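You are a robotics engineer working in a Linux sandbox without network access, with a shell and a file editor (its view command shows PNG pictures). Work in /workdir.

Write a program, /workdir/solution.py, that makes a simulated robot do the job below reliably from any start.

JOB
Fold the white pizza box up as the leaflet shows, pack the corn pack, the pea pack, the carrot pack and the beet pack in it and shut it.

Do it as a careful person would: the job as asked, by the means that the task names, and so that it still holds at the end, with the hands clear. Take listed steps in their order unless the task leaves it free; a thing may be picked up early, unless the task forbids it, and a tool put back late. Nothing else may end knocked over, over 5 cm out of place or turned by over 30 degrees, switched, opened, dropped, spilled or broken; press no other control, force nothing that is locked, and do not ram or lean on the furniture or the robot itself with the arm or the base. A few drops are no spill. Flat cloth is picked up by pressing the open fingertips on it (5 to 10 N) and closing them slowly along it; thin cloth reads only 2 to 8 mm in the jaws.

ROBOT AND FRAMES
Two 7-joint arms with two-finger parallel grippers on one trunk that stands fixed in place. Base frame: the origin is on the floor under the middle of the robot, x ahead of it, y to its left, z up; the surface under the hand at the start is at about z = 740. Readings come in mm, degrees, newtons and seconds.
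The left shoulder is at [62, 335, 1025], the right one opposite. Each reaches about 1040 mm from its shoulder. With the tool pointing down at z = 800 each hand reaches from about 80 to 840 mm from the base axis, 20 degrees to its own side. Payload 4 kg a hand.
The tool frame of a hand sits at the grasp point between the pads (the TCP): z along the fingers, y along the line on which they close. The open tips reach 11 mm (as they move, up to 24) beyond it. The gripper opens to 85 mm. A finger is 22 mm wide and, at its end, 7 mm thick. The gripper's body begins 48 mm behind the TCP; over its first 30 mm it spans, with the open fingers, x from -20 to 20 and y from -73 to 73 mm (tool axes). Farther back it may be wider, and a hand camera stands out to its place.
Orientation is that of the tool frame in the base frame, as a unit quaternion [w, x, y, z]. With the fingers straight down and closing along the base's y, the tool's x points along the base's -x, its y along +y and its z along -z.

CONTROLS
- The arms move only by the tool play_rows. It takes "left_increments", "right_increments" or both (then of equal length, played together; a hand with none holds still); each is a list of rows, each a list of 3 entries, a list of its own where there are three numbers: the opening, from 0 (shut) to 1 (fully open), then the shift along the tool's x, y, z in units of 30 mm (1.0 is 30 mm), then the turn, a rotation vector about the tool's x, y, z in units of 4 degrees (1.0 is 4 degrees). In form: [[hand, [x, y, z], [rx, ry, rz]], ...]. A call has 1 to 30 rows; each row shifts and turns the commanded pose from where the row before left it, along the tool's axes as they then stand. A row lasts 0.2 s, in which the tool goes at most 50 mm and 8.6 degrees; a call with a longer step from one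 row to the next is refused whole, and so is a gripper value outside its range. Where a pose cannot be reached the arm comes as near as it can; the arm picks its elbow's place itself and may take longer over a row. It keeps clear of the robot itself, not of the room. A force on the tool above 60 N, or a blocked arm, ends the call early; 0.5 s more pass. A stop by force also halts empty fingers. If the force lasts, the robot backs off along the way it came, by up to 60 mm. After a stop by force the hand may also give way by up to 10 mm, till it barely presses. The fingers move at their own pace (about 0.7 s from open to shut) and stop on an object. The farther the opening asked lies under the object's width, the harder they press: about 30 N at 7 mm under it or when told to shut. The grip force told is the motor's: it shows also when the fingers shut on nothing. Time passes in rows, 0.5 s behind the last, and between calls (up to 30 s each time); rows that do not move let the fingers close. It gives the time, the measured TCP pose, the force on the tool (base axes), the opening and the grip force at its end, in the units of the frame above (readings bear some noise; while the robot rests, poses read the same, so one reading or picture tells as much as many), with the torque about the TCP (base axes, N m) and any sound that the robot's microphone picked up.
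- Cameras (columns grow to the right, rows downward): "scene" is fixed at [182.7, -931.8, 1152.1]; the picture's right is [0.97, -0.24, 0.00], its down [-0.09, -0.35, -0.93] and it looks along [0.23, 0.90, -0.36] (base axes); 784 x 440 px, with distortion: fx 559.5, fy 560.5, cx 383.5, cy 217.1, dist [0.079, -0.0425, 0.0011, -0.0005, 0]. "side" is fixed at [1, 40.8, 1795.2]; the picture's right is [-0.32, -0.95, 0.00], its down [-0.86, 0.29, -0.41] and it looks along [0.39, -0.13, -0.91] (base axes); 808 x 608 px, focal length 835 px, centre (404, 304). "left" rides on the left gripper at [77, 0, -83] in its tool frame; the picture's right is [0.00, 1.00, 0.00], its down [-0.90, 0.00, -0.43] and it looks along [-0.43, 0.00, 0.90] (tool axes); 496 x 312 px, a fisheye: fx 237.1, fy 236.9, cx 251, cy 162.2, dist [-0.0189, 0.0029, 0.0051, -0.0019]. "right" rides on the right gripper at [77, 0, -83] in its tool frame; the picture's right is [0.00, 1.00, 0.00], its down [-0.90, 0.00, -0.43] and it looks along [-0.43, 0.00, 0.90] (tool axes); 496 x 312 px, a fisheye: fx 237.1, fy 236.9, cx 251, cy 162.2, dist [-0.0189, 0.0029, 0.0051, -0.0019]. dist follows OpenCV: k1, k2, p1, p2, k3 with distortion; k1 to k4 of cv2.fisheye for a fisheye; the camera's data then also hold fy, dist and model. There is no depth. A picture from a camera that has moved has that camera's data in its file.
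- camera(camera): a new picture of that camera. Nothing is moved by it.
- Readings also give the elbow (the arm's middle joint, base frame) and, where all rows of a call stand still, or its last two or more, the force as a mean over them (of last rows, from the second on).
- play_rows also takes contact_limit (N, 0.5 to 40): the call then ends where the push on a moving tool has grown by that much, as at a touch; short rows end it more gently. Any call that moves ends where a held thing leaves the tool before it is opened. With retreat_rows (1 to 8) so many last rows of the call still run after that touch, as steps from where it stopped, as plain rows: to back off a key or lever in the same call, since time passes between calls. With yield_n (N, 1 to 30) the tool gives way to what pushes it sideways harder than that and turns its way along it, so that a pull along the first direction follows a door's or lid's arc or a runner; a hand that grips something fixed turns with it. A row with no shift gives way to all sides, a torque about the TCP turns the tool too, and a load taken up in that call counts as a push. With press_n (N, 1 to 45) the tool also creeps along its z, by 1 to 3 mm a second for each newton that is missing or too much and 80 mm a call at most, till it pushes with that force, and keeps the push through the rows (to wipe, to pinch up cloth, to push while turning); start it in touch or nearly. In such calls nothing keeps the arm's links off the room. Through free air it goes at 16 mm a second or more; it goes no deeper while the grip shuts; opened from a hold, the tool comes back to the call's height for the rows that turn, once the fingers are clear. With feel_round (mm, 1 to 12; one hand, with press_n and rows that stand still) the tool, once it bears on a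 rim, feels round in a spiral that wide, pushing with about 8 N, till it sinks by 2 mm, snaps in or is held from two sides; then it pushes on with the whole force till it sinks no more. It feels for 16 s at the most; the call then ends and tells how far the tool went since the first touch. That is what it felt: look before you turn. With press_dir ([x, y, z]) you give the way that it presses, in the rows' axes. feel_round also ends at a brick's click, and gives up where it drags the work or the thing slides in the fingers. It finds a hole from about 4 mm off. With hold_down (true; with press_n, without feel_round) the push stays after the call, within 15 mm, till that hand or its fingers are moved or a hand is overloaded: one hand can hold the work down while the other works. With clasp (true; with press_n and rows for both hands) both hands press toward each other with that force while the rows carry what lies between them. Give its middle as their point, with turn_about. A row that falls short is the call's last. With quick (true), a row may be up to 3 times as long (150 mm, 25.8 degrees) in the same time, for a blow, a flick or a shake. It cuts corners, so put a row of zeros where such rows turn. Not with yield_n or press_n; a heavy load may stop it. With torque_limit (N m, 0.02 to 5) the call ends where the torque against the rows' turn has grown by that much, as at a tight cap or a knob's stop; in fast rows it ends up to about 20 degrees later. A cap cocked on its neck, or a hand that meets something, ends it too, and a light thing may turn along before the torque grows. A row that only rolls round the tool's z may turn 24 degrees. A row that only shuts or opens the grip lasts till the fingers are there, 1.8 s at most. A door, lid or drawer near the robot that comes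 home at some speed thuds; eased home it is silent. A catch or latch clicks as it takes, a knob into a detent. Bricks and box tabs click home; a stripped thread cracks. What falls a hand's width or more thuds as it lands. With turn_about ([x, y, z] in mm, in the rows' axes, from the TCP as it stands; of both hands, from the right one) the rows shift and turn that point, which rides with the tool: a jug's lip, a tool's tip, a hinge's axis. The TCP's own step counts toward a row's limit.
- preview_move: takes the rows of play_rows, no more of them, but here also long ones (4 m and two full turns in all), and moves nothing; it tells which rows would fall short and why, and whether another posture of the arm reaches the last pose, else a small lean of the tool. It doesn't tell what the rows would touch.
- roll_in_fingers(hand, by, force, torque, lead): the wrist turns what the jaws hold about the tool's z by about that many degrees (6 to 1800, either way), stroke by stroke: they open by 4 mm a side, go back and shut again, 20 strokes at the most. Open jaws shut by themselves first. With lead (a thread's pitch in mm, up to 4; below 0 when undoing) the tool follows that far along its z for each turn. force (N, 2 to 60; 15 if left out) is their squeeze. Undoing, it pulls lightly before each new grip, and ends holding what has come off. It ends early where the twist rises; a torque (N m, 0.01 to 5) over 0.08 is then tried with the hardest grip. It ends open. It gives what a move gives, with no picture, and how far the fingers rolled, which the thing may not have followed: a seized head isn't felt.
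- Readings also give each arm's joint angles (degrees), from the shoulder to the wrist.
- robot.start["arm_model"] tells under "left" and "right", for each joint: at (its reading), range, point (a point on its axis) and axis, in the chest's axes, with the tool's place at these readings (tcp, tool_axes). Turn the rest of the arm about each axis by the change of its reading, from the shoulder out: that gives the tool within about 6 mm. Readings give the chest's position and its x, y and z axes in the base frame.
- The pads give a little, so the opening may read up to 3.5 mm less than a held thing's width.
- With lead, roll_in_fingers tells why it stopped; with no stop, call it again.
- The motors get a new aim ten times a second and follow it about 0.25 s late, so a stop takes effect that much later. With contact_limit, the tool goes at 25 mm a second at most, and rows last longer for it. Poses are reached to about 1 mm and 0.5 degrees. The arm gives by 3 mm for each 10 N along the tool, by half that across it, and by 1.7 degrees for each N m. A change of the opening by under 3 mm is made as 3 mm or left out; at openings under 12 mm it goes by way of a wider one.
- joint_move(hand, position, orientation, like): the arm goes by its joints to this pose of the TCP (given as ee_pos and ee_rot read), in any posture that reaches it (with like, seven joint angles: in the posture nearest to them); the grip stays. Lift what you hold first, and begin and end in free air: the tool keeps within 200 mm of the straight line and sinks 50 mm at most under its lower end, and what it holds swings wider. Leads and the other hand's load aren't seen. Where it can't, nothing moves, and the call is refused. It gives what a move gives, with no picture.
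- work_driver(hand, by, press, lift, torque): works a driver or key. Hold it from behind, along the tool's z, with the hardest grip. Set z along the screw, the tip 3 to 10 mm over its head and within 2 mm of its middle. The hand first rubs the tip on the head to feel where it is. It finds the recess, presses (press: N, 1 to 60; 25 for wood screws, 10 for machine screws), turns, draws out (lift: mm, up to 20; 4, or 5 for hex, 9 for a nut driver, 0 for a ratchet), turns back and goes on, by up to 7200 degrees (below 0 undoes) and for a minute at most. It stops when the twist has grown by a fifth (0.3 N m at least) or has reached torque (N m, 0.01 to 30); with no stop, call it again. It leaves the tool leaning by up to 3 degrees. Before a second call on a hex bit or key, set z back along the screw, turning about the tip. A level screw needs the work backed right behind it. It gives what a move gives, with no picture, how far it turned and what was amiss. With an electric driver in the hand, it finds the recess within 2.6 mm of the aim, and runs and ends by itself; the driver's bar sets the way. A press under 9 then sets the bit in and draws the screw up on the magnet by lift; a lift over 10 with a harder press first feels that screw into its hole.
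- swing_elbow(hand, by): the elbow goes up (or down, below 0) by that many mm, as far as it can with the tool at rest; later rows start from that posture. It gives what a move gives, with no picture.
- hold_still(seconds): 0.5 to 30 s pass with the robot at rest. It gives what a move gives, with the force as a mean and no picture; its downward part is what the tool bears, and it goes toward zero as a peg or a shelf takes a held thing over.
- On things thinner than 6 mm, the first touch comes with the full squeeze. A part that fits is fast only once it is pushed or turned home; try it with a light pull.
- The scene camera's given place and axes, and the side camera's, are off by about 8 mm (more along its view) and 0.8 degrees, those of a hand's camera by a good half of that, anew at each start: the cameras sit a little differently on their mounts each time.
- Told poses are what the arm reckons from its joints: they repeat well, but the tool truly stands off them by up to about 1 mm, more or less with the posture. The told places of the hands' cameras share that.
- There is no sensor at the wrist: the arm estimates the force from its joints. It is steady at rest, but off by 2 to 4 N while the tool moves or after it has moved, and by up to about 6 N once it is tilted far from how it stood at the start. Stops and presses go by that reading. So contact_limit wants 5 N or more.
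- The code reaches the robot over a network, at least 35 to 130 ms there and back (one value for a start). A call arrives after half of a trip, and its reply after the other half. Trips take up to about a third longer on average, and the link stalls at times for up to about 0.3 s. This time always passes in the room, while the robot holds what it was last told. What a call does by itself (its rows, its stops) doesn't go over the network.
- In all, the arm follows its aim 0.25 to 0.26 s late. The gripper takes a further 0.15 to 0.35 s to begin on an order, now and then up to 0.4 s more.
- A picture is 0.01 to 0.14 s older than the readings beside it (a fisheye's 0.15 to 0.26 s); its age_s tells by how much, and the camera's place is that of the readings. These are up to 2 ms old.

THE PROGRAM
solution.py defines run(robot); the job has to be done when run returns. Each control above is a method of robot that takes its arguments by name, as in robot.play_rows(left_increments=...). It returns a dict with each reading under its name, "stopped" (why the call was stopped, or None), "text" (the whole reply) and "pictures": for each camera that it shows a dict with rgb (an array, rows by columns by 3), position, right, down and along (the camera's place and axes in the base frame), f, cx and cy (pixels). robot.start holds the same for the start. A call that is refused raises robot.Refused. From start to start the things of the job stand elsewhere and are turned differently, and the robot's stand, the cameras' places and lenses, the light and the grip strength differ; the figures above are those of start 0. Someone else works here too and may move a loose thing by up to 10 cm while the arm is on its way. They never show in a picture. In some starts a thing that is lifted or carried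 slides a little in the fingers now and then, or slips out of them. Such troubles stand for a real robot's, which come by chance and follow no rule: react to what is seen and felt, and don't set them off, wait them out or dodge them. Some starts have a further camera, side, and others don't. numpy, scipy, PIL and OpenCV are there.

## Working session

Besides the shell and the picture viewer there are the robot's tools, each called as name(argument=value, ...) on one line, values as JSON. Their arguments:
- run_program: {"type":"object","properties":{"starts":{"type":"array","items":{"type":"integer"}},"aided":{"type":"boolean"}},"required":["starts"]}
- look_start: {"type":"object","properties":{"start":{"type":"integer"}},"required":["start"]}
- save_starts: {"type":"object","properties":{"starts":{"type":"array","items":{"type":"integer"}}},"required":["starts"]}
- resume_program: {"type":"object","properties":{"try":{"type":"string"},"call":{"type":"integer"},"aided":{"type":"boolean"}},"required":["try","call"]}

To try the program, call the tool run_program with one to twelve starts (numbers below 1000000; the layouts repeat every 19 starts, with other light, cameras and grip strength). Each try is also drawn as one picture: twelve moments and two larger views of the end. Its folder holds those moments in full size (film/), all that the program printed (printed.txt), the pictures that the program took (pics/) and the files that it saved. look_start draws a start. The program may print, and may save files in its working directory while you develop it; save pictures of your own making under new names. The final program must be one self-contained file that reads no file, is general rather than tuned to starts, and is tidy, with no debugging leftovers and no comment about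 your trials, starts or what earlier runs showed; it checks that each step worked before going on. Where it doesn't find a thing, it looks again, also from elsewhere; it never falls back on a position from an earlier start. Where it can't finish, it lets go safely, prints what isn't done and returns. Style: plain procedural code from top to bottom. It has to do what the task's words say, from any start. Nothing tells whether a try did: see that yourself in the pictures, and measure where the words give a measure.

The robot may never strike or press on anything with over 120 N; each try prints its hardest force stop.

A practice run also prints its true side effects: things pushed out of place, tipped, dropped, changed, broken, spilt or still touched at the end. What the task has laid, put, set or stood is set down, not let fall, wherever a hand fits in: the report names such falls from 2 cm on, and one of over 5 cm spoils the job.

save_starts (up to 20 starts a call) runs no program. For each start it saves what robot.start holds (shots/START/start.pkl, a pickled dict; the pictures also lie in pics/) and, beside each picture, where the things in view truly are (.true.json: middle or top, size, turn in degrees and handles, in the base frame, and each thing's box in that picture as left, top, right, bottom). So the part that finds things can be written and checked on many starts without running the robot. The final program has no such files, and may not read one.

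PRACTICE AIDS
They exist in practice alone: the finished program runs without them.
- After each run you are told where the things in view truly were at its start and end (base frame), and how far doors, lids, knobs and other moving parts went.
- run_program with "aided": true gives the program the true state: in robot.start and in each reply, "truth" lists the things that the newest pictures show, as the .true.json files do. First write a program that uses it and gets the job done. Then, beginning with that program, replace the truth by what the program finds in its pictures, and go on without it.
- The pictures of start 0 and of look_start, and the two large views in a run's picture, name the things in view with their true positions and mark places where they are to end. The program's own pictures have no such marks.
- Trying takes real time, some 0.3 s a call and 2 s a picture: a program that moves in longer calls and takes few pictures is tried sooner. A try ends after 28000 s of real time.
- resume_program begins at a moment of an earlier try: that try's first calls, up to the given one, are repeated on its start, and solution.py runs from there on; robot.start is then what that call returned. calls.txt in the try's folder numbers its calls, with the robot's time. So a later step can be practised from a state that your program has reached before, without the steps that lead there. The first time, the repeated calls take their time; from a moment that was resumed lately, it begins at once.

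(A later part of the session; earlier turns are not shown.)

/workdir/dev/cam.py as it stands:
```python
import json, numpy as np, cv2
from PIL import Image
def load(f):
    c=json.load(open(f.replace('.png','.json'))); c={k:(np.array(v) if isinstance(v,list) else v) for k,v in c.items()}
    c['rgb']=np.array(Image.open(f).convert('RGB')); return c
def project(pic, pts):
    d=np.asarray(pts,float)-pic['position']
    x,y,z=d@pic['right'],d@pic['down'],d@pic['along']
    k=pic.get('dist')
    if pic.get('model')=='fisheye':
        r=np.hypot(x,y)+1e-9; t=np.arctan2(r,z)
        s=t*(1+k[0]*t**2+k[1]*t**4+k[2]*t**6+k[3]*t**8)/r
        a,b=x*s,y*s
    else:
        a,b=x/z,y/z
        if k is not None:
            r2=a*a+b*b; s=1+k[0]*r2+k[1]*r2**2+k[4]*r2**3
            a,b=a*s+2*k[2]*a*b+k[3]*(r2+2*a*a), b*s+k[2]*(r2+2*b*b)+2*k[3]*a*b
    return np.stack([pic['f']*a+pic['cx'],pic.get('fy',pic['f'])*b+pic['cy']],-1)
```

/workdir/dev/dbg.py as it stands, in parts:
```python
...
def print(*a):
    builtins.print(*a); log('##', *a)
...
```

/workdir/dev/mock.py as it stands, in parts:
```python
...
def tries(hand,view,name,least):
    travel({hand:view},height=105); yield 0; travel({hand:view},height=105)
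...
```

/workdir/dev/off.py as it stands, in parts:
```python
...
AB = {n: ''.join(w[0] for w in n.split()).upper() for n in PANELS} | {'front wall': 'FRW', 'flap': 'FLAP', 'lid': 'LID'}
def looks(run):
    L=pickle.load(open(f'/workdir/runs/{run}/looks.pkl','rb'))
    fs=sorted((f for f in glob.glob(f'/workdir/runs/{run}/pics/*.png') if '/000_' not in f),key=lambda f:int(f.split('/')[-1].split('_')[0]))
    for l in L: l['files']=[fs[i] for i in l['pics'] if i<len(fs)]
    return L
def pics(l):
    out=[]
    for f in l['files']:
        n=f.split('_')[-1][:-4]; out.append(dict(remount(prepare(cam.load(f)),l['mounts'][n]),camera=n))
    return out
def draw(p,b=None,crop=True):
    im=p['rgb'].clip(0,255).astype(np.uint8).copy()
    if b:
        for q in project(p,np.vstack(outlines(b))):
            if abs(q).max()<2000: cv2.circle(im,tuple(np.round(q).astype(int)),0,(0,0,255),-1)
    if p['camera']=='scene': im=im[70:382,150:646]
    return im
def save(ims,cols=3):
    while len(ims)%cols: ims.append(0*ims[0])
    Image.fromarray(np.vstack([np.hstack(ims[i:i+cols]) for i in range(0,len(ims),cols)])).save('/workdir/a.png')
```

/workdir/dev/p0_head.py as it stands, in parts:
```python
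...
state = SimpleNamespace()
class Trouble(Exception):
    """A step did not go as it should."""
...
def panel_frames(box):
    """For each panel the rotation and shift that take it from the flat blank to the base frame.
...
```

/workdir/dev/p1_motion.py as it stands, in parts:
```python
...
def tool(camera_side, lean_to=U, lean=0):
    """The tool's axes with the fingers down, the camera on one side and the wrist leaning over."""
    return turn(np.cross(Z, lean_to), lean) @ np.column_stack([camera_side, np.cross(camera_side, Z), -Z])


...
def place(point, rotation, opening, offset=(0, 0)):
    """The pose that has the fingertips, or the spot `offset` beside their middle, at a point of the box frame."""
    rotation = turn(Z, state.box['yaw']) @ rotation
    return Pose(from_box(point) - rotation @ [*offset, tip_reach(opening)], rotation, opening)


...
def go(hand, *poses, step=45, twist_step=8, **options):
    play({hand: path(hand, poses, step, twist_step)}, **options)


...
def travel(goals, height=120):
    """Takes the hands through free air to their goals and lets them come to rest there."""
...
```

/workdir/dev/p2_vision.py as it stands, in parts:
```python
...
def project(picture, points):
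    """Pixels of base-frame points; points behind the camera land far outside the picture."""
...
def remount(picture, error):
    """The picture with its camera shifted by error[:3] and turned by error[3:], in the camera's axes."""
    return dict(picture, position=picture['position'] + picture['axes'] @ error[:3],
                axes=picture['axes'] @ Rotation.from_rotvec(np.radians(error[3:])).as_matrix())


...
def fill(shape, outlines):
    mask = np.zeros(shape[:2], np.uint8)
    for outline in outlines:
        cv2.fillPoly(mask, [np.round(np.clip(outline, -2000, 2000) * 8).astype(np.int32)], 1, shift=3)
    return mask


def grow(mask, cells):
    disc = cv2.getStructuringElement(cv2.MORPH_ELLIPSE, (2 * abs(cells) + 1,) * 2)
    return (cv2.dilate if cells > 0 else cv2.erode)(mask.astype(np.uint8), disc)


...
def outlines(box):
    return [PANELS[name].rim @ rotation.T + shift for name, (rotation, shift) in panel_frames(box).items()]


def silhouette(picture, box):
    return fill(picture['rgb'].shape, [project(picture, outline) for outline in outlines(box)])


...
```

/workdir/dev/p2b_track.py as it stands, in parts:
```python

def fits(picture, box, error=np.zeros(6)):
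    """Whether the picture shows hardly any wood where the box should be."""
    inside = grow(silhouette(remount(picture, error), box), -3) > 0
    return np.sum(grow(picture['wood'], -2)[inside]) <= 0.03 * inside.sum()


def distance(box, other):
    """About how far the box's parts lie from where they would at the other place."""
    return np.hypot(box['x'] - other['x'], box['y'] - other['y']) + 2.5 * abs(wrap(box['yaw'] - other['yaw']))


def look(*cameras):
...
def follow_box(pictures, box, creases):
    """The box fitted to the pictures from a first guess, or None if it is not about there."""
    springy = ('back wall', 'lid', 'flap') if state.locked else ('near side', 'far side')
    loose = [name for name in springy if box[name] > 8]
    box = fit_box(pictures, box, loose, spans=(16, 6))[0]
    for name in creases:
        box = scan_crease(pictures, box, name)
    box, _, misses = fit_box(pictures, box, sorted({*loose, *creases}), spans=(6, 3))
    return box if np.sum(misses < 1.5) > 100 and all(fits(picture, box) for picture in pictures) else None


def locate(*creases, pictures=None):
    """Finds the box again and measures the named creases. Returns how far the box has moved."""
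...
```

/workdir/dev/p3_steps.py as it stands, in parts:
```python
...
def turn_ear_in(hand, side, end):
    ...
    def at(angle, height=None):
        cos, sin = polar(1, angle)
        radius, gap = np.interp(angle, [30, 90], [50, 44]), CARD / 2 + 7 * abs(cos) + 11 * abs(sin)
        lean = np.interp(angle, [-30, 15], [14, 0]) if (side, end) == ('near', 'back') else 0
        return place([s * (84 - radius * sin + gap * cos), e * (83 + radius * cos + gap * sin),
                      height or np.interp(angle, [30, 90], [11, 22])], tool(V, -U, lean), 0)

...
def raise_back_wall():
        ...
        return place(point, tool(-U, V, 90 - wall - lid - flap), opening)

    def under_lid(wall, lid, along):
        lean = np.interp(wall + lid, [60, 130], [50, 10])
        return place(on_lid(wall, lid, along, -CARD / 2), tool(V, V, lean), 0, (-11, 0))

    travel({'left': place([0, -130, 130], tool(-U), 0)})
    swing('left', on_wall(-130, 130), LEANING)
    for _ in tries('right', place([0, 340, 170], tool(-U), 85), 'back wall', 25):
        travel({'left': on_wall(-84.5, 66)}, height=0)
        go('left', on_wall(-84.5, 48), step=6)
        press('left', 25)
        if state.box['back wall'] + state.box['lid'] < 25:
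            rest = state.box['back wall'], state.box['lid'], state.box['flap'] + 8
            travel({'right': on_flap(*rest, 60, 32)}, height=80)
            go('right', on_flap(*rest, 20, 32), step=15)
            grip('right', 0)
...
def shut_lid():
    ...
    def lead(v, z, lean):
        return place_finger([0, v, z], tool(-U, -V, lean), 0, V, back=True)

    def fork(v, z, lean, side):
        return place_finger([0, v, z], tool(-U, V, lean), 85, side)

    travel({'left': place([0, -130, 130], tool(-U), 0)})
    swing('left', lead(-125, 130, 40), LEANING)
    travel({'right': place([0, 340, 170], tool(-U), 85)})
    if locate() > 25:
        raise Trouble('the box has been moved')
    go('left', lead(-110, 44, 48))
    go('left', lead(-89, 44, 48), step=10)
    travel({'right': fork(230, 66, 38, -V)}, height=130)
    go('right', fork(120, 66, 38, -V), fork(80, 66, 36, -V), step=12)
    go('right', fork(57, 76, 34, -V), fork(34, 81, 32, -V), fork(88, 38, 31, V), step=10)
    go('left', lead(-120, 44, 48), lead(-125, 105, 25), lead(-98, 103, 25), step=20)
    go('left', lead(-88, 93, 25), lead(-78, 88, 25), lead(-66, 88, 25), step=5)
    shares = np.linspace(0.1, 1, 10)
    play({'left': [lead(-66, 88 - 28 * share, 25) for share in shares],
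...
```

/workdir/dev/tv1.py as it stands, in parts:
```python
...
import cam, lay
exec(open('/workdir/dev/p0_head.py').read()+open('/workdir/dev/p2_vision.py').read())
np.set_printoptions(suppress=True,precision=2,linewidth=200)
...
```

```bash
cd /workdir && python3 - <<'E'
s=open('dev/p3_steps.py').read()
s=s.replace("np.interp(angle, [-30, 15], [14, 0])","np.interp(angle, [-30, 0], [14, 0])")
open('dev/p3_steps.py','w').write(s)
s=open('dev/p2_vision.py').read()
a=s.index("def fits(")
s=s[:a]+'''def fits(picture, box, error=np.zeros(6)):
    """Whether the picture shows hardly any wood where the box should be.

    Faces that look down are left out, as the light off the table tints them brown.
    """
    picture = remount(picture, error)
    tinted = [project(picture, outline) for outline, (rotation, shift) in zip(outlines(box), panel_frames(box).values())
              if rotation[2, 2] * np.sign((picture['position'] - shift) @ rotation[:, 2]) < -0.2]
    inside = grow(silhouette(picture, box), -3) > grow(fill(picture['rgb'].shape, tinted), 3)
    return np.sum(grow(picture['wood'], -2)[inside]) <= 0.03 * inside.sum() + 20
'''
open('dev/p2_vision.py','w').write(s)
s=open('dev/p2b_track.py').read()
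s=s.replace("box = fit_box(pictures, box, loose, spans=(16, 6))[0]","box = fit_box(pictures, box, () if creases else loose, spans=(16, 6))[0]")
open('dev/p2b_track.py','w').write(s)
E
cat > dev/tv4.py <<'E'
exec(open('/workdir/dev/off.py').read())
_fb=fit_box
def fit_box(*a,**k):
    global M; r=_fb(*a,**k); M=r[2]; return r
for run in sys.argv[1:]:
    seen=False; ims=[]
    for i,l in enumerate(looks(run)):
        seen|= l['kind']=='box' and 'back wall' in l['names']
        if l['kind']!='box' or not seen: continue
        state.box=dict(l['before']); state.locked=l['locked']; P=pics(l); t=l['truth']
        if state.box['lid']==17: state.box.update({'back wall':36,'lid':16})
        b0=state.box
        try: locate(*l['names'],pictures=P)
        except Trouble: print(i,'LOST',np.sum(M<1.5),[fits(p,t) for p in P]); continue
        b=state.box
        print(run,i,np.array([b[k]-t[k] for k in('x','y','yaw')]),np.sum(M<1.5),*['%s %.0f>%.0f (%.0f age %d)'%(AB[n],b0[n],b[n],t[n],l['age'][n]) for n in('back wall','lid','flap')])
E
timeout 280 python3 dev/tv4.py 036_start5 036_start14 036_start9
```

```text
036_start5 41 [ 0.72  0.31 -0.38] 628 BW 0>0 (-0 age 6) LID 0>0 (0 age 4) FLAP 52>53 (56 age 0)
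036_start5 42 [ 0.66 -0.62 -0.42] 643 BW 18>14 (-0 age 19) LID 15>14 (15 age 4) FLAP 53>55 (55 age 0)
036_start5 43 [ 0.42 -0.72 -0.38] 338 BW 36>40 (-0 age 27) LID 16>16 (15 age 0) FLAP 55>52 (55 age 0)
036_start5 46 [ 0.19  2.07 -0.24] 630 BW 41>40 (40 age 7) LID 15>14 (15 age 0) FLAP 52>55 (55 age 0)
036_start5 47 [ 0.24  1.82 -0.2 ] 650 BW 40>40 (40 age 11) LID 14>14 (15 age 0) FLAP 55>56 (55 age 0)
036_start5 48 [ 0.91  2.56 -0.22] 535 BW 40>40 (40 age 20) LID 14>12 (15 age 0) FLAP 56>56 (55 age 0)
036_start5 51 [ 0.69  1.12 -0.37] 437 BW 40>40 (39 age 0) LID 12>13 (15 age 4) FLAP 56>56 (55 age 0)
036_start5 55 [ 0.26  0.71 -0.11] 485 BW 40>40 (39 age 0) LID 13>14 (15 age 4) FLAP 56>56 (55 age 0)
036_start5 62 [ 0.75  1.63 -0.2 ] 640 BW 40>40 (39 age 11) LID 14>13 (15 age 0) FLAP 56>56 (55 age 0)
036_start5 68 [ 0.62  1.73 -0.21] 638 BW 40>39 (39 age 11) LID 13>13 (15 age 0) FLAP 56>56 (55 age 0)
036_start5 72 [ 0.88  1.92 -0.24] 640 BW 39>39 (39 age 6) LID 13>13 (15 age 0) FLAP 56>56 (55 age 0)
036_start14 44 [-0.96 -0.62  0.38] 646 BW 0>0 (-0 age 6) LID 0>0 (0 age 4) FLAP 52>54 (56 age 0)
036_start14 45 [-0.43 -0.46  0.05] 677 BW 18>13 (-0 age 20) LID 15>16 (16 age 4) FLAP 54>55 (55 age 0)
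46 LOST 346 [np.True_, np.False_, np.False_]
47 LOST 667 [np.True_, np.False_, np.False_]
48 LOST 670 [np.True_, np.False_, np.False_]
49 LOST 664 [np.True_, np.False_, np.False_]
036_start9 47 [ 3.54  9.27 -1.2 ] 393 BW 0>2 (-0 age 6) LID 0>0 (0 age 4) FLAP 50>36 (56 age 0)
036_start9 48 [-0.13 10.73 -0.34] 495 BW 18>2 (-0 age 21) LID 15>27 (20 age 0) FLAP 36>39 (53 age 0)
036_start9 49 [ 0.65 21.38 -0.16] 269 BW 36>16 (-0 age 29) LID 16>43 (24 age 0) FLAP 39>55 (53 age 0)
036_start9 50 [ 1.45 -1.4  -1.16] 428 BW 36>29 (32 age 7) LID 16>27 (22 age 0) FLAP 39>52 (53 age 0)
036_start9 51 [ 1.37 -2.06 -1.64] 335 BW 2>2 (32 age 11) LID 65>64 (22 age 0) FLAP 12>15 (53 age 0)
036_start9 52 [ 4.25 24.17 -0.4 ] 196 BW 2>2 (32 age 20) LID 64>66 (22 age 0) FLAP 15>-3 (53 age 0)
53 LOST 262 [np.True_, np.True_, np.False_]
036_start9 54 [ 3.91 30.82 -0.59] 233 BW 2>2 (32 age 0) LID 66>63 (22 age 0) FLAP -3>-3 (53 age 0)
55 LOST 245 [np.True_, np.True_, np.False_]
036_start9 56 [ 3.82 24.12 -0.13] 232 BW 2>2 (32 age 7) LID 63>66 (22 age 0) FLAP -3>-3 (53 age 0)
57 LOST 250 [np.True_, np.True_, np.False_]Traceback (most recent call last):
  File "<stdin>", line 5, in <module>
ValueError: substring not found
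```

```bash
cd /workdir && python3 - <<'E'
s=open('dev/p2b_track.py').read()
a=s.index("def fits("); b=s.index("def distance(")
s=s[:a]+'''def fits(picture, box, error=np.zeros(6)):
    """Whether the picture shows hardly any wood where the box should be.

    Faces that look down are left out, as the light off the table tints them brown.
    """
    picture = remount(picture, error)
    tinted = [project(picture, outline) for outline, (rotation, shift) in zip(outlines(box), panel_frames(box).values())
              if rotation[2, 2] * np.sign((picture['position'] - shift) @ rotation[:, 2]) < -0.2]
    inside = grow(silhouette(picture, box), -3) > grow(fill(picture['rgb'].shape, tinted), 3)
    return np.sum(grow(picture['wood'], -2)[inside]) <= 0.03 * inside.sum() + 20


'''+s[b:]
s=s.replace("box = fit_box(pictures, box, loose, spans=(16, 6))[0]","box = fit_box(pictures, box, () if creases else loose, spans=(16, 6))[0]")
open('dev/p2b_track.py','w').write(s)
E
grep -n "14, 0" dev/p3_steps.py; timeout 280 python3 dev/tv4.py 036_start5 036_start14
cat > /tmp/v.py <<'E'
exec(open('/workdir/dev/off.py').read())
L=looks('036_start5'); ims=[]
for i in (43,48,51):
    l=L[i]; t=dict(l['truth'],**{'back wall':40})
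    ims+=[draw(p,t) for p in pics(l)]
save(ims)
E
python3 /tmp/v.py
```

```text
155:        lean = np.interp(angle, [-30, 0], [14, 0]) if (side, end) == ('near', 'back') else 0
036_start5 41 [ 0.72  0.29 -0.38] 630 BW 0>0 (-0 age 6) LID 0>0 (0 age 4) FLAP 52>53 (56 age 0)
036_start5 42 [ 0.7  -0.7  -0.43] 646 BW 18>14 (-0 age 19) LID 15>14 (15 age 4) FLAP 53>55 (55 age 0)
036_start5 43 [ 0.31 -1.11 -0.44] 336 BW 36>41 (-0 age 27) LID 16>15 (15 age 0) FLAP 55>54 (55 age 0)
036_start5 46 [ 0.19  2.07 -0.24] 630 BW 41>40 (40 age 7) LID 15>14 (15 age 0) FLAP 52>55 (55 age 0)
036_start5 47 [ 0.24  1.82 -0.2 ] 650 BW 40>40 (40 age 11) LID 14>14 (15 age 0) FLAP 55>56 (55 age 0)
036_start5 48 [ 0.91  2.56 -0.22] 535 BW 40>40 (40 age 20) LID 14>12 (15 age 0) FLAP 56>56 (55 age 0)
036_start5 51 [ 0.69  1.12 -0.37] 437 BW 40>40 (39 age 0) LID 12>13 (15 age 4) FLAP 56>56 (55 age 0)
036_start5 55 [ 0.26  0.71 -0.11] 485 BW 40>40 (39 age 0) LID 13>14 (15 age 4) FLAP 56>56 (55 age 0)
036_start5 62 [ 0.75  1.63 -0.2 ] 640 BW 40>40 (39 age 11) LID 14>13 (15 age 0) FLAP 56>56 (55 age 0)
036_start5 68 [ 0.62  1.73 -0.21] 638 BW 40>39 (39 age 11) LID 13>13 (15 age 0) FLAP 56>56 (55 age 0)
036_start5 72 [ 0.88  1.92 -0.24] 640 BW 39>39 (39 age 6) LID 13>13 (15 age 0) FLAP 56>56 (55 age 0)
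036_start14 44 [-0.96 -0.64  0.37] 647 BW 0>0 (-0 age 6) LID 0>0 (0 age 4) FLAP 52>54 (56 age 0)
036_start14 45 [-0.4  -0.48  0.05] 680 BW 18>13 (-0 age 20) LID 15>16 (16 age 4) FLAP 54>55 (55 age 0)
036_start14 46 [ 0.29  0.7  -0.05] 348 BW 36>39 (-0 age 28) LID 16>19 (17 age 0) FLAP 55>44 (55 age 0)
036_start14 47 [-0.51  1.47 -0.37] 659 BW 36>33 (-0 age 38) LID 16>16 (15 age 0) FLAP 55>55 (55 age 0)
036_start14 48 [-0.52  1.64 -0.37] 669 BW 36>34 (-0 age 48) LID 16>14 (15 age 0) FLAP 55>56 (55 age 0)
036_start14 49 [-0.52  1.6  -0.36] 659 BW 36>34 (-0 age 58) LID 16>14 (15 age 0) FLAP 55>56 (55 age 0)
```

View /workdir/a.png

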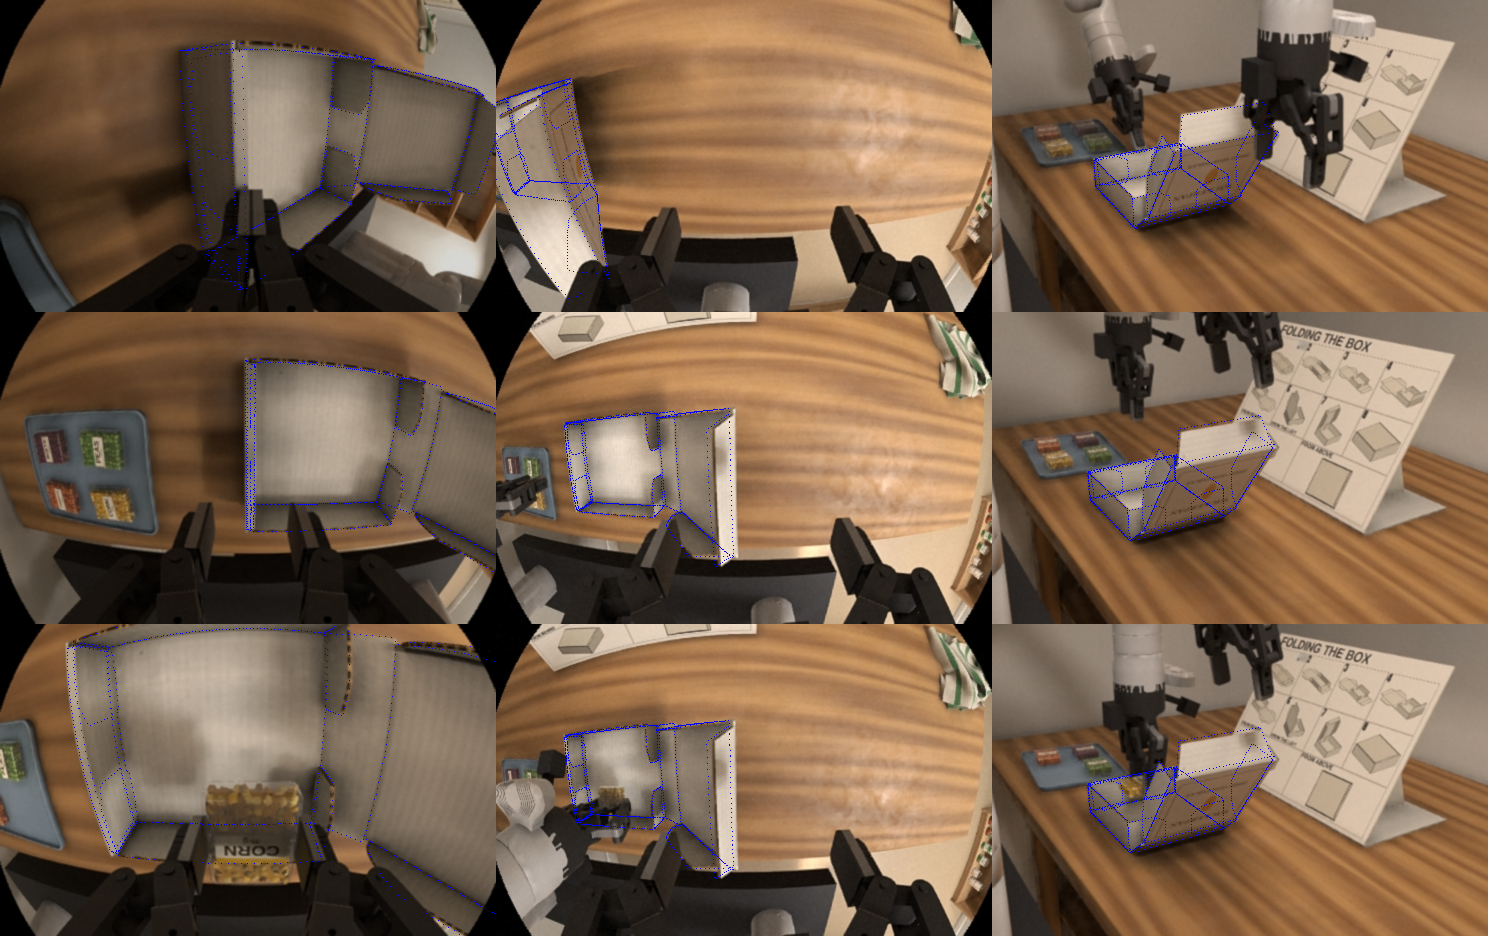

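```bash
cd /workdir && python3 - <<'E'
s=open('dev/p3_steps.py').read()
s=s.replace("tries('right', place([0, 340, 170], tool(-U), 85), 'back wall', 25)","tries('right', place([0, 320, 250], tool(-U), 85), 'back wall', 25)")
s=s.replace("""    travel({'right': place([0, 340, 170], tool(-U), 85)})
    if locate() > 25:
        raise Trouble('the box has been moved')
""","""    travel({'right': place([0, 320, 250], tool(-U), 85)})
    if locate() > 25:
        raise Trouble('the box has been moved')
    go('right', place([0, 340, 170], tool(-U), 85))
""")
open('dev/p3_steps.py','w').write(s)
E
./mk
```

```text
1124 solution.py
```

run_program(starts=[1,4,6,7], aided=true)

```text
start 1: the program ran to its end; ended at 677 s after 475 calls; force stops 0; side effects: none; picture: runs/039_start1/film.png
truly, at the start (base frame, mm): white pizza box middle [394.0, -196.0, 741.0], turned 175.0 degrees; corn pack middle [385.0, 170.0, 753.0], turned 55.0 degrees; white pizza box inside top [394.0, -197.0, 743.0], turned 175.0 degrees; pea pack middle [433.0, 232.0, 753.0], turned 50.0 degrees; carrot pack middle [309.0, 230.0, 753.0], turned 48.0 degrees; beet pack middle [358.0, 291.0, 753.0], turned 54.0 degrees; white pizza box left front ear middle [511.0, -94.0, 741.0], turned to -0.0 degrees (shut 90.0, open 0.0); box folding leaflet middle [699.0, -209.0, 873.0], turned -73.0 degrees; white pizza box left side middle [500.0, -206.0, 741.0], turned to -0.0 degrees (shut 90.0, open 0.0); white pizza box front wall middle [405.0, -84.0, 741.0], turned to -0.0 degrees (shut 90.0, open 0.0); white pizza box wall top middle [407.0, -56.0, 741.0], turned to -0.0 degrees (shut 90.0, open 0.0); white pizza box inner wall middle [410.0, -28.0, 741.0], turned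 to 0.0 degrees (shut 90.0, open 0.0); pack tray middle [371.0, 231.0, 745.0], turned 52.0 degrees; white pizza box left back ear middle [490.0, -316.0, 741.0], turned to 0.0 degrees (shut 90.0, open 0.0); white pizza box right front ear middle [299.0, -74.0, 741.0], turned to -0.0 degrees (shut 90.0, open 0.0); white pizza box back wall middle [384.0, -307.0, 741.0], turned to -0.0 degrees (shut 90.0, open 0.0)
truly, at the end (base frame, mm): white pizza box middle [431.0, -45.0, 741.0], turned 178.0 degrees; corn pack middle [394.0, -78.0, 752.0], turned 88.0 degrees; white pizza box inside top [431.0, -46.0, 743.0], turned 178.0 degrees; pea pack middle [464.0, -76.0, 752.0], turned 88.0 degrees; carrot pack middle [396.0, -10.0, 752.0], turned 87.0 degrees; beet pack middle [358.0, 291.0, 753.0], turned 54.0 degrees; white pizza box lid flap middle [423.0, -266.0, 919.0], turned to 56.0 degrees (shut 90.0, open 0.0); white pizza box wall top middle [435.0, 39.0, 792.0], turned to 87.9 degrees (shut 90.0, open 0.0); white pizza box inner wall middle [435.0, 35.0, 767.0], turned to 91.3 degrees (shut 90.0, open 0.0); white pizza box front wall middle [435.0, 42.0, 767.0], turned to 89.4 degrees (shut 90.0, open 0.0); white pizza box right front ear middle [382.0, 41.0, 767.0], turned to 89.6 degrees (shut 90.0, open 0.0); white pizza box left front ear middle [487.0, 37.0, 767.0], turned to 89.6 degrees (shut 90.0, open 0.0); white pizza box right lid wing middle [350.0, -206.0, 850.0], turned to 96.4 degrees (shut 90.0, open 0.0); white pizza box lid middle [424.0, -222.0, 836.0], turned to 13.9 degrees (shut 90.0, open 0.0); white pizza box left lid wing middle [499.0, -212.0, 850.0], turned to 96.8 degrees (shut 90.0, open 0.0); white pizza box right side middle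 [350.0, -41.0, 767.0], turned to 89.3 degrees (shut 90.0, open 0.0)
truly, parts that move: white pizza box left front ear turns from 90 (shut) to 0 (open) degrees: -0 at the start, -16.8 to 156.4 on the way, 89.6 at the end; white pizza box left side turns from 90 (shut) to 0 (open) degrees: -0 at the start, -0 to 142.2 on the way, 89.3 at the end; white pizza box front wall turns from 90 (shut) to 0 (open) degrees: -0 at the start, -0 to 91.3 on the way, 89.4 at the end; white pizza box wall top turns from 90 (shut) to 0 (open) degrees: -0 at the start, -0 to 91.2 on the way, 87.9 at the end; white pizza box inner wall turns from 90 (shut) to 0 (open) degrees: 0 at the start, 0 to 118.4 on the way, 91.3 at the end; white pizza box left back ear turns from 90 (shut) to 0 (open) degrees: 0 at the start, -16.8 to 157.4 on the way, 88.5 at the end; white pizza box right front ear turns from 90 (shut) to 0 (open) degrees: -0 at the start, -15 to 157.4 on the way, 89.6 at the end; white pizza box back wall turns from 90 (shut) to 0 (open) degrees: -0 at the start, -0.5 to 37.7 on the way, 37.6 at the end
Setback: the box does not look as it should
Setback: the box does not look as it should
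Setback: the box does not look as it should
Setback: the box does not look as it should
Giving up: it went wrong again and again. Not done: pack the carrot pack, pack the beet pack, shut the lid

start 4: the program ran to its end; ended at 269 s after 211 calls; force stops 0; side effects: none; picture: runs/039_start4/film.png
truly, at the start (base frame, mm): white pizza box middle [426.0, -132.0, 741.0], turned -169.0 degrees; corn pack middle [408.0, 160.0, 753.0], turned 21.0 degrees; white pizza box inside top [426.0, -134.0, 743.0], turned -169.0 degrees; pea pack middle [482.0, 185.0, 753.0], turned 16.0 degrees; carrot pack middle [378.0, 251.0, 753.0], turned 14.0 degrees; beet pack middle [452.0, 276.0, 753.0], turned 20.0 degrees; pack tray middle [430.0, 218.0, 745.0], turned 18.0 degrees; white pizza box left side middle [530.0, -112.0, 741.0], turned to -0.0 degrees (shut 90.0, open 0.0); white pizza box front wall middle [405.0, -22.0, 741.0], turned to -0.0 degrees (shut 90.0, open 0.0); white pizza box left front ear middle [509.0, -1.0, 741.0], turned to -0.0 degrees (shut 90.0, open 0.0); white pizza box wall top middle [399.0, 6.0, 741.0], turned to -0.0 degrees (shut 90.0, open 0.0); white pizza box inner wall middle [394.0, 33.0, 741.0], turned to 0.0 degrees (shut 90.0, open 0.0); white pizza box right side middle [321.0, -152.0, 741.0], turned to 0.0 degrees (shut 90.0, open 0.0); white pizza box back wall middle [447.0, -242.0, 741.0], turned to -0.0 degrees (shut 90.0, open 0.0); white pizza box right front ear middle [300.0, -41.0, 741.0], turned to -0.0 degrees (shut 90.0, open 0.0); white pizza box left back ear middle [551.0, -221.0, 741.0], turned to 0.0 degrees (shut 90.0, open 0.0)
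truly, at the end (base frame, mm): white pizza box middle [467.0, -130.0, 742.0], turned -179.0 degrees; corn pack middle [408.0, 160.0, 753.0], turned 21.0 degrees; white pizza box inside top [467.0, -132.0, 743.0], turned -179.0 degrees; pea pack middle [482.0, 185.0, 753.0], turned 16.0 degrees; carrot pack middle [378.0, 251.0, 753.0], turned 14.0 degrees; beet pack middle [452.0, 276.0, 753.0], turned 20.0 degrees; white pizza box right side middle [383.0, -132.0, 767.0], turned to 84.4 degrees (shut 90.0, open 0.0); white pizza box back wall middle [468.0, -242.0, 741.0], turned to -0.0 degrees (shut 90.0, open 0.0); white pizza box right back ear middle [381.0, -243.0, 766.0], turned to -6.5 degrees (shut 90.0, open 0.0); white pizza box right front ear middle [378.0, -19.0, 766.0], turned to -6.6 degrees (shut 90.0, open 0.0); white pizza box left back ear middle [575.0, -240.0, 742.0], turned to 0.0 degrees (shut 90.0, open 0.0); white pizza box lid middle [470.0, -349.0, 741.0], turned to -0.0 degrees (shut 90.0, open 0.0); white pizza box front wall middle [465.0, -19.0, 742.0], turned to 0.0 degrees (shut 90.0, open 0.0); white pizza box left lid wing middle [566.0, -351.0, 742.0], turned to 0.0 degrees (shut 90.0, open 0.0); white pizza box wall top middle [465.0, 10.0, 742.0], turned to -0.0 degrees (shut 90.0, open 0.0); white pizza box right lid wing middle [374.0, -353.0, 742.0], turned to 0.0 degrees (shut 90.0, open 0.0)
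truly, parts that move: white pizza box left side turns from 90 (shut) to 0 (open) degrees: -0 at the start, -0 to -0 on the way, 0 at the end; white pizza box front wall turns from 90 (shut) to 0 (open) degrees: -0 at the start, -0 to 0.1 on the way, 0 at the end; white pizza box left front ear turns from 90 (shut) to 0 (open) degrees: -0 at the start, -0 to -0 on the way, 0 at the end; white pizza box wall top turns from 90 (shut) to 0 (open) degrees: -0 at the start, -0 to -0 on the way, -0 at the end; white pizza box inner wall turns from 90 (shut) to 0 (open) degrees: 0 at the start, 0 to 0 on the way, -0 at the end; white pizza box right side turns from 90 (shut) to 0 (open) degrees: 0 at the start, 0 to 142.6 on the way, 84.4 at the end; white pizza box back wall turns from 90 (shut) to 0 (open) degrees: -0 at the start, -0 to 0.1 on the way, -0 at the end; white pizza box right front ear turns from 90 (shut) to 0 (open) degrees: -0 at the start, -18.1 to -0 on the way, -6.6 at the end
Setback: the box does not look as it should
Setback: the box does not look as it should
Setback: the box does not look as it should
Setback: the box does not look as it should
Giving up: it went wrong again and again. Not done: fold the sides up, turn the back ears in, turn the front ears in, fold and lock the front wall, fold the wings, fold the flap, raise the back wall, pack the corn pack, pack the pea pack, pack the carrot pack, pack the beet pack, shut the lid

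start 6: the program ran to its end; ended at 540 s after 348 calls; force stops 0; side effects: none; picture: runs/039_start6/film.png
truly, at the start (base frame, mm): white pizza box middle [337.0, -162.0, 741.0], turned 178.0 degrees; corn pack middle [379.0, 330.0, 753.0], turned -159.0 degrees; white pizza box inside top [337.0, -164.0, 743.0], turned 178.0 degrees; pea pack middle [305.0, 305.0, 753.0], turned -164.0 degrees; carrot pack middle [409.0, 239.0, 753.0], turned -166.0 degrees; beet pack middle [335.0, 214.0, 753.0], turned -160.0 degrees; white pizza box front wall middle [342.0, -51.0, 741.0], turned to -0.0 degrees (shut 90.0, open 0.0); white pizza box wall top middle [343.0, -22.0, 741.0], turned to -0.0 degrees (shut 90.0, open 0.0); white pizza box inner wall middle [344.0, 6.0, 741.0], turned to -0.0 degrees (shut 90.0, open 0.0); white pizza box left front ear middle [448.0, -54.0, 741.0], turned to -0.0 degrees (shut 90.0, open 0.0); white pizza box right front ear middle [235.0, -46.0, 741.0], turned to -0.0 degrees (shut 90.0, open 0.0); white pizza box left side middle [444.0, -167.0, 741.0], turned to -0.0 degrees (shut 90.0, open 0.0); white pizza box right side middle [230.0, -158.0, 741.0], turned to -0.0 degrees (shut 90.0, open 0.0); box folding leaflet middle [643.0, -182.0, 873.0], turned -85.0 degrees; pack tray middle [357.0, 272.0, 745.0], turned -162.0 degrees; white pizza box back wall middle [332.0, -274.0, 741.0], turned to -0.0 degrees (shut 90.0, open 0.0)
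truly, at the end (base frame, mm): white pizza box middle [401.0, -129.0, 742.0], turned -179.0 degrees; corn pack middle [379.0, 330.0, 753.0], turned -159.0 degrees; white pizza box inside top [401.0, -131.0, 743.0], turned -179.0 degrees; pea pack middle [305.0, 305.0, 753.0], turned -164.0 degrees; carrot pack middle [409.0, 239.0, 753.0], turned -166.0 degrees; beet pack middle [335.0, 214.0, 753.0], turned -160.0 degrees; white pizza box right back ear middle [340.0, -212.0, 773.0], turned to 93.1 degrees (shut 90.0, open 0.0); white pizza box left front ear middle [488.0, -16.0, 766.0], turned to -1.2 degrees (shut 90.0, open 0.0); white pizza box front wall middle [400.0, -18.0, 742.0], turned to 0.0 degrees (shut 90.0, open 0.0); white pizza box right front ear middle [309.0, -18.0, 765.0], turned to -6.3 degrees (shut 90.0, open 0.0); white pizza box wall top middle [400.0, 11.0, 742.0], turned to -0.0 degrees (shut 90.0, open 0.0); white pizza box inner wall middle [399.0, 39.0, 742.0], turned to -0.0 degrees (shut 90.0, open 0.0); white pizza box right side middle [313.0, -130.0, 766.0], turned to 74.2 degrees (shut 90.0, open 0.0); white pizza box left back ear middle [462.0, -213.0, 772.0], turned to 88.8 degrees (shut 90.0, open 0.0); white pizza box back wall middle [402.0, -241.0, 742.0], turned to 0.0 degrees (shut 90.0, open 0.0); white pizza box left side middle [488.0, -129.0, 766.0], turned to 77.0 degrees (shut 90.0, open 0.0)
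truly, parts that move: white pizza box front wall turns from 90 (shut) to 0 (open) degrees: -0 at the start, -0 to -0 on the way, 0 at the end; white pizza box wall top turns from 90 (shut) to 0 (open) degrees: -0 at the start, -0 to -0 on the way, -0 at the end; white pizza box inner wall turns from 90 (shut) to 0 (open) degrees: -0 at the start, -0 to -0 on the way, -0 at the end; white pizza box left front ear turns from 90 (shut) to 0 (open) degrees: -0 at the start, -14.5 to -0 on the way, -1.2 at the end; white pizza box right front ear turns from 90 (shut) to 0 (open) degrees: -0 at the start, -17.9 to -0 on the way, -6.3 at the end; white pizza box left side turns from 90 (shut) to 0 (open) degrees: -0 at the start, -0 to 141.5 on the way, 77 at the end; white pizza box right side turns from 90 (shut) to 0 (open) degrees: -0 at the start, -0 to 142.5 on the way, 74.2 at the end; white pizza box back wall turns from 90 (shut) to 0 (open) degrees: -0 at the start, -0 to -0 on the way, 0 at the end
Setback: the right hand does not get where it should
Setback: the near back ear does not stay folded
Setback: the near back ear does not stay folded
Setback: the near back ear does not stay folded
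Giving up: it went wrong again and again. Not done: turn the back ears in, turn the front ears in, fold and lock the front wall, fold the wings, fold the flap, raise the back wall, pack the corn pack, pack the pea pack, pack the carrot pack, pack the beet pack, shut the lid

start 7: the program ran to its end; ended at 605 s after 412 calls; force stops 0; side effects: none; picture: runs/039_start7/film.png
truly, at the start (base frame, mm): white pizza box middle [341.0, -147.0, 741.0], turned -180.0 degrees; corn pack middle [390.0, 159.0, 753.0], turned 71.0 degrees; white pizza box inside top [341.0, -149.0, 743.0], turned -180.0 degrees; pea pack middle [419.0, 232.0, 753.0], turned 66.0 degrees; carrot pack middle [301.0, 195.0, 753.0], turned 64.0 degrees; beet pack middle [330.0, 267.0, 753.0], turned 70.0 degrees; white pizza box front wall middle [341.0, -36.0, 741.0], turned to -0.0 degrees (shut 90.0, open 0.0); white pizza box wall top middle [341.0, -7.0, 741.0], turned to -0.0 degrees (shut 90.0, open 0.0); white pizza box inner wall middle [341.0, 21.0, 741.0], turned to 0.0 degrees (shut 90.0, open 0.0); white pizza box left front ear middle [447.0, -35.0, 741.0], turned to -0.0 degrees (shut 90.0, open 0.0); white pizza box left side middle [448.0, -147.0, 741.0], turned to -0.0 degrees (shut 90.0, open 0.0); white pizza box right front ear middle [234.0, -35.0, 741.0], turned to -0.0 degrees (shut 90.0, open 0.0); white pizza box right side middle [234.0, -148.0, 741.0], turned to -0.0 degrees (shut 90.0, open 0.0); white pizza box back wall middle [341.0, -259.0, 741.0], turned to -0.0 degrees (shut 90.0, open 0.0); white pizza box left back ear middle [448.0, -258.0, 741.0], turned to 0.0 degrees (shut 90.0, open 0.0); pack tray middle [360.0,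 213.0, 745.0], turned 68.0 degrees
truly, at the end (base frame, mm): white pizza box middle [417.0, -47.0, 742.0], turned 178.0 degrees; corn pack middle [390.0, 159.0, 753.0], turned 71.0 degrees; white pizza box inside top [417.0, -48.0, 743.0], turned 178.0 degrees; pea pack middle [419.0, 232.0, 753.0], turned 66.0 degrees; carrot pack middle [301.0, 195.0, 753.0], turned 64.0 degrees; beet pack middle [330.0, 267.0, 753.0], turned 70.0 degrees; white pizza box wall top middle [419.0, 37.0, 792.0], turned to 81.9 degrees (shut 90.0, open 0.0); white pizza box front wall middle [419.0, 40.0, 767.0], turned to 89.5 degrees (shut 90.0, open 0.0); white pizza box inner wall middle [419.0, 33.0, 768.0], turned to 97.2 degrees (shut 90.0, open 0.0); white pizza box right front ear middle [367.0, 38.0, 767.0], turned to 89.6 degrees (shut 90.0, open 0.0); white pizza box left front ear middle [472.0, 35.0, 767.0], turned to 89.6 degrees (shut 90.0, open 0.0); pack tray middle [360.0, 213.0, 745.0], turned 68.0 degrees; white pizza box lid flap middle [409.0, -358.0, 759.0], turned to 55.9 degrees (shut 90.0, open 0.0); white pizza box right side middle [335.0, -45.0, 767.0], turned to 88.8 degrees (shut 90.0, open 0.0); white pizza box left side middle [499.0, -49.0, 767.0], turned to 88.8 degrees (shut 90.0, open 0.0); white pizza box left lid wing middle [486.0, -270.0, 761.0], turned to 97.4 degrees (shut 90.0, open 0.0)
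truly, parts that move: white pizza box front wall turns from 90 (shut) to 0 (open) degrees: -0 at the start, -0 to 91.7 on the way, 89.5 at the end; white pizza box wall top turns from 90 (shut) to 0 (open) degrees: -0 at the start, -0 to 84 on the way, 81.9 at the end; white pizza box inner wall turns from 90 (shut) to 0 (open) degrees: 0 at the start, 0 to 119.4 on the way, 97.2 at the end; white pizza box left front ear turns from 90 (shut) to 0 (open) degrees: -0 at the start, -14.1 to 157.3 on the way, 89.6 at the end; white pizza box left side turns from 90 (shut) to 0 (open) degrees: -0 at the start, -0 to 141.3 on the way, 88.8 at the end; white pizza box right front ear turns from 90 (shut) to 0 (open) degrees: -0 at the start, -13.5 to 157.8 on the way, 89.6 at the end; white pizza box right side turns from 90 (shut) to 0 (open) degrees: -0 at the start, -0 to 141.1 on the way, 88.8 at the end; white pizza box back wall turns from 90 (shut) to 0 (open) degrees: -0 at the start, -1.3 to -0 on the way, -0.1 at the end
Setback: the box does not look as it should
Setback: the box does not look as it should
Setback: the box does not look as it should
Setback: the box does not look as it should
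Giving up: it went wrong again and again. Not done: raise the back wall, pack the corn pack, pack the pea pack, pack the carrot pack, pack the beet pack, shut the lid
```

```bash
cd /workdir && cat > /tmp/v.py <<'E'
exec(open('/workdir/dev/off.py').read())
ims=[]
for run in ('039_start1','039_start4','039_start7'):
    L=looks(run)
    bad=[i for i,l in enumerate(L) if l['kind']=='box' and 'after' not in l]
    for i in bad[:2]:
        l=L[i]; P=pics(l); print(run,i,[fits(p,l['before']) for p in P])
    for p in P:
        im=p['rgb'].copy(); m=(grow(p['wood'],-2)>0)&(grow(silhouette(p,l['before']),-3)>0); im[m]=(0,255,0)
        ims.append(draw(dict(p,rgb=im),l['before']))
save(ims)
E
python3 /tmp/v.py; ./lg 6 | grep -B22 -A28 -m1 "##"
```

```text
039_start1 54 [np.False_, np.True_, np.True_]
039_start1 56 [np.False_, np.True_, np.True_]
039_start4 14 [np.False_, np.True_, np.True_]
039_start4 17 [np.True_, np.True_, np.True_]
039_start7 41 [np.False_, np.True_, np.True_]
039_start7 43 [np.False_, np.True_, np.True_]
  LOOK 10 369.3,-142.2/178.7 moved 1.1 FS:84  err 0.3,0.8/-0.3 NS+57 NFE+6 NBE+6 (0.3s) 
107 155s hold:8 R tip 0,170,130 F -0,-2,-0 w85.3  
108 157s hold:9 L tip 0,-25,105 F 0,3,-1 w0.0 box=370,-142/179 
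  LOOK 11 369.5,-141.3/178.7 moved 1.0  err -0.5,0.7/-0.3 NS+57 NFE+6 NBE+6 (0.1s) 
112 160s hold:12 L tip -1,-26,13 F -0,2,-0 w0.0  
113 161s hold:13 L tip -1,-24,7 F 2,-2,13 w0.0  
114 162s hold:14 L tip -1,-24,7 F 5,-7,29 w0.0  
115 164s tries:3 R tip -60,90,106 F 2,-1,0 w0.0  
  LOOK 12 369.4,-141.0/178.9 moved 0.7 FBE:-1  err -0.6,1.0/-0.1 NS+58 NFE+6 NBE+6 (0.3s) 
119 166s turn_ear_in:12 R tip -120,120,10 F 1,-1,0 w0.0  
120 173s turn_ear_in:13 R tip -56,47,22 F 1,-0,-1 w0.0 FS=77 FBE=158 
121 174s turn_ear_in:13 R tip -56,47,22 F 1,-0,-1 w0.0  
122 177s turn_ear_in:14 R tip -44,108,81 F 2,-0,-1 w0.0 FBE=89 
123 178s tries:3 R tip -60,90,106 F 1,-0,-0 w0.0  
  LOOK 13 369.9,-141.9/178.8 moved 1.1 FBE:88  err -0.1,0.1/-0.2 NS+58 NFE+6 NBE+6 (0.4s) 
127 181s tries:3 R tip 60,90,104 F 1,-2,-1 w0.0  
  LOOK 14 369.9,-141.9/178.7 moved 0.3 NBE:-2  err -0.1,0.1/-0.3 NS+58 NFE+6 NBE+4 (0.3s) 
131 183s turn_ear_in:12 R tip 122,120,13 F 3,3,5 w0.0 NS=83 box=370,-143/179 
132 186s turn_ear_in:13 R tip 98,129,10 F 1,2,2 w0.0 NS=90 NBE=4 
133 186s turn_ear_in:13 R tip 98,129,10 F 0,2,1 w0.0  
134 189s turn_ear_in:14 R tip 82,191,67 F 1,-0,-1 w0.0 NS=84 NBE=0 
135 191s tries:3 R tip 96,173,92 F 2,-1,-1 w0.0  
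## Setback: the right hand does not get where it should
136 193s let_go:10 L tip -0,-104,161 F 1,1,-0 w0.0 box=370,-141/179 
137 195s let_go:10 R tip 91,173,176 F 1,-1,-1 w0.0  
138 196s overview:5 L tip -0,-103,238 F 1,1,-1 w0.0  
139 197s overview:5 R tip 91,174,236 F -0,0,-1 w0.0  
140 204s overview:8 R tip -46,234,256 F 2,-1,-1 w0.0 q 8,-1,18,114,-2,55,11  
141 209s overview:8 L tip -38,-86,256 F -0,0,-2 w0.0 q 54,25,-0,81,10,68,-57  
142 211s overview:9 L tip -35,-86,269 F -1,1,-1 w84.8 R tip -43,234,269 F 2,-1,-1 w85.3  
  LOOK 15 370.3,-140.1/178.8 moved 2.2  err 0.3,0.9/-0.2 NS+51 NFE+6 (0.2s) 
  SPOT 404.0 -132.0 mounts [ 3.1  0.6  3.4  0.   0.1 -0.1] [-2.6  2.7  0.6 -0.3 -0.1  0.2] [ 4.5  3.6 11.3 -0.2 -0.5  0.4]
146 214s slide_box:11 L tip -1,-44,110 F 0,-2,-1 w0.0 R tip -34,240,110 F -0,-1,0 w0.0  
  LOOK 16 370.2,-140.6/178.8 moved 0.7  err 0.2,0.4/-0.2 NS+47 NFE+6 (0.2s) 
150 216s slide_box:15 L tip 0,-45,10 F -0,-1,-1 w0.0 R tip -34,239,10 F 2,-1,0 w0.0  
151 217s slide_box:15 L tip -0,-44,3 F 1,-3,8 w0.0 R tip -35,240,3 F 4,-1,10 w0.0  
152 218s slide_box:17 L tip -0,-44,3 F 1,-3,8 w0.0  
153 219s slide_box:23 L tip 2,-42,3 F 3,0,7 w0.0 R tip -34,240,3 F 5,-1,9 w0.0 box=398,-134/180 
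154 220s slide_box:24 L tip 2,-42,3 F 3,0,8 w0.0  
155 222s slide_box:25 L tip 0,-45,108 F -0,-1,-1 w0.0 R tip -35,240,109 F 0,-1,-2 w0.0  
  LOOK 17 398.3,-134.1/180.0 moved 6.1  err 0.3,-0.1/-0.0 NS+48 NFE+6 (0.2s) 
159 227s hold:8 R tip 0,170,130 F 1,-0,-2 w85.3  
160 231s hold:9 L tip -1,-25,104 F -0,0,-1 w0.0  
  LOOK 18 398.0,-133.4/180.0 moved 0.8  err 0.0,0.6/0.0 NS+57 NFE+6 (0.2s) 
164 234s hold:12 L tip 0,-25,13 F 1,2,0 w0.0  
165 235s hold:13 L tip 0,-25,7 F 3,-1,13 w0.0  
166 236s hold:14 L tip 0,-25,7 F 7,-6,28 w0.0  
167 238s tries:3 R tip -59,89,105 F 1,-0,-0 w0.0  
  LOOK 19 397.6,-133.5/180.2 moved 0.9 FBE:88  err -0.4,0.5/0.2 NS+58 NFE+6 (0.3s) 
171 240s tries:3 R tip 59,91,106 F -1,-1,-2 w0.0  
  LOOK 20 397.7,-133.5/180.0 moved 0.5 NBE:4  err -0.3,0.5/0.0 NS+58 NFE+6 (0.3s) 
```

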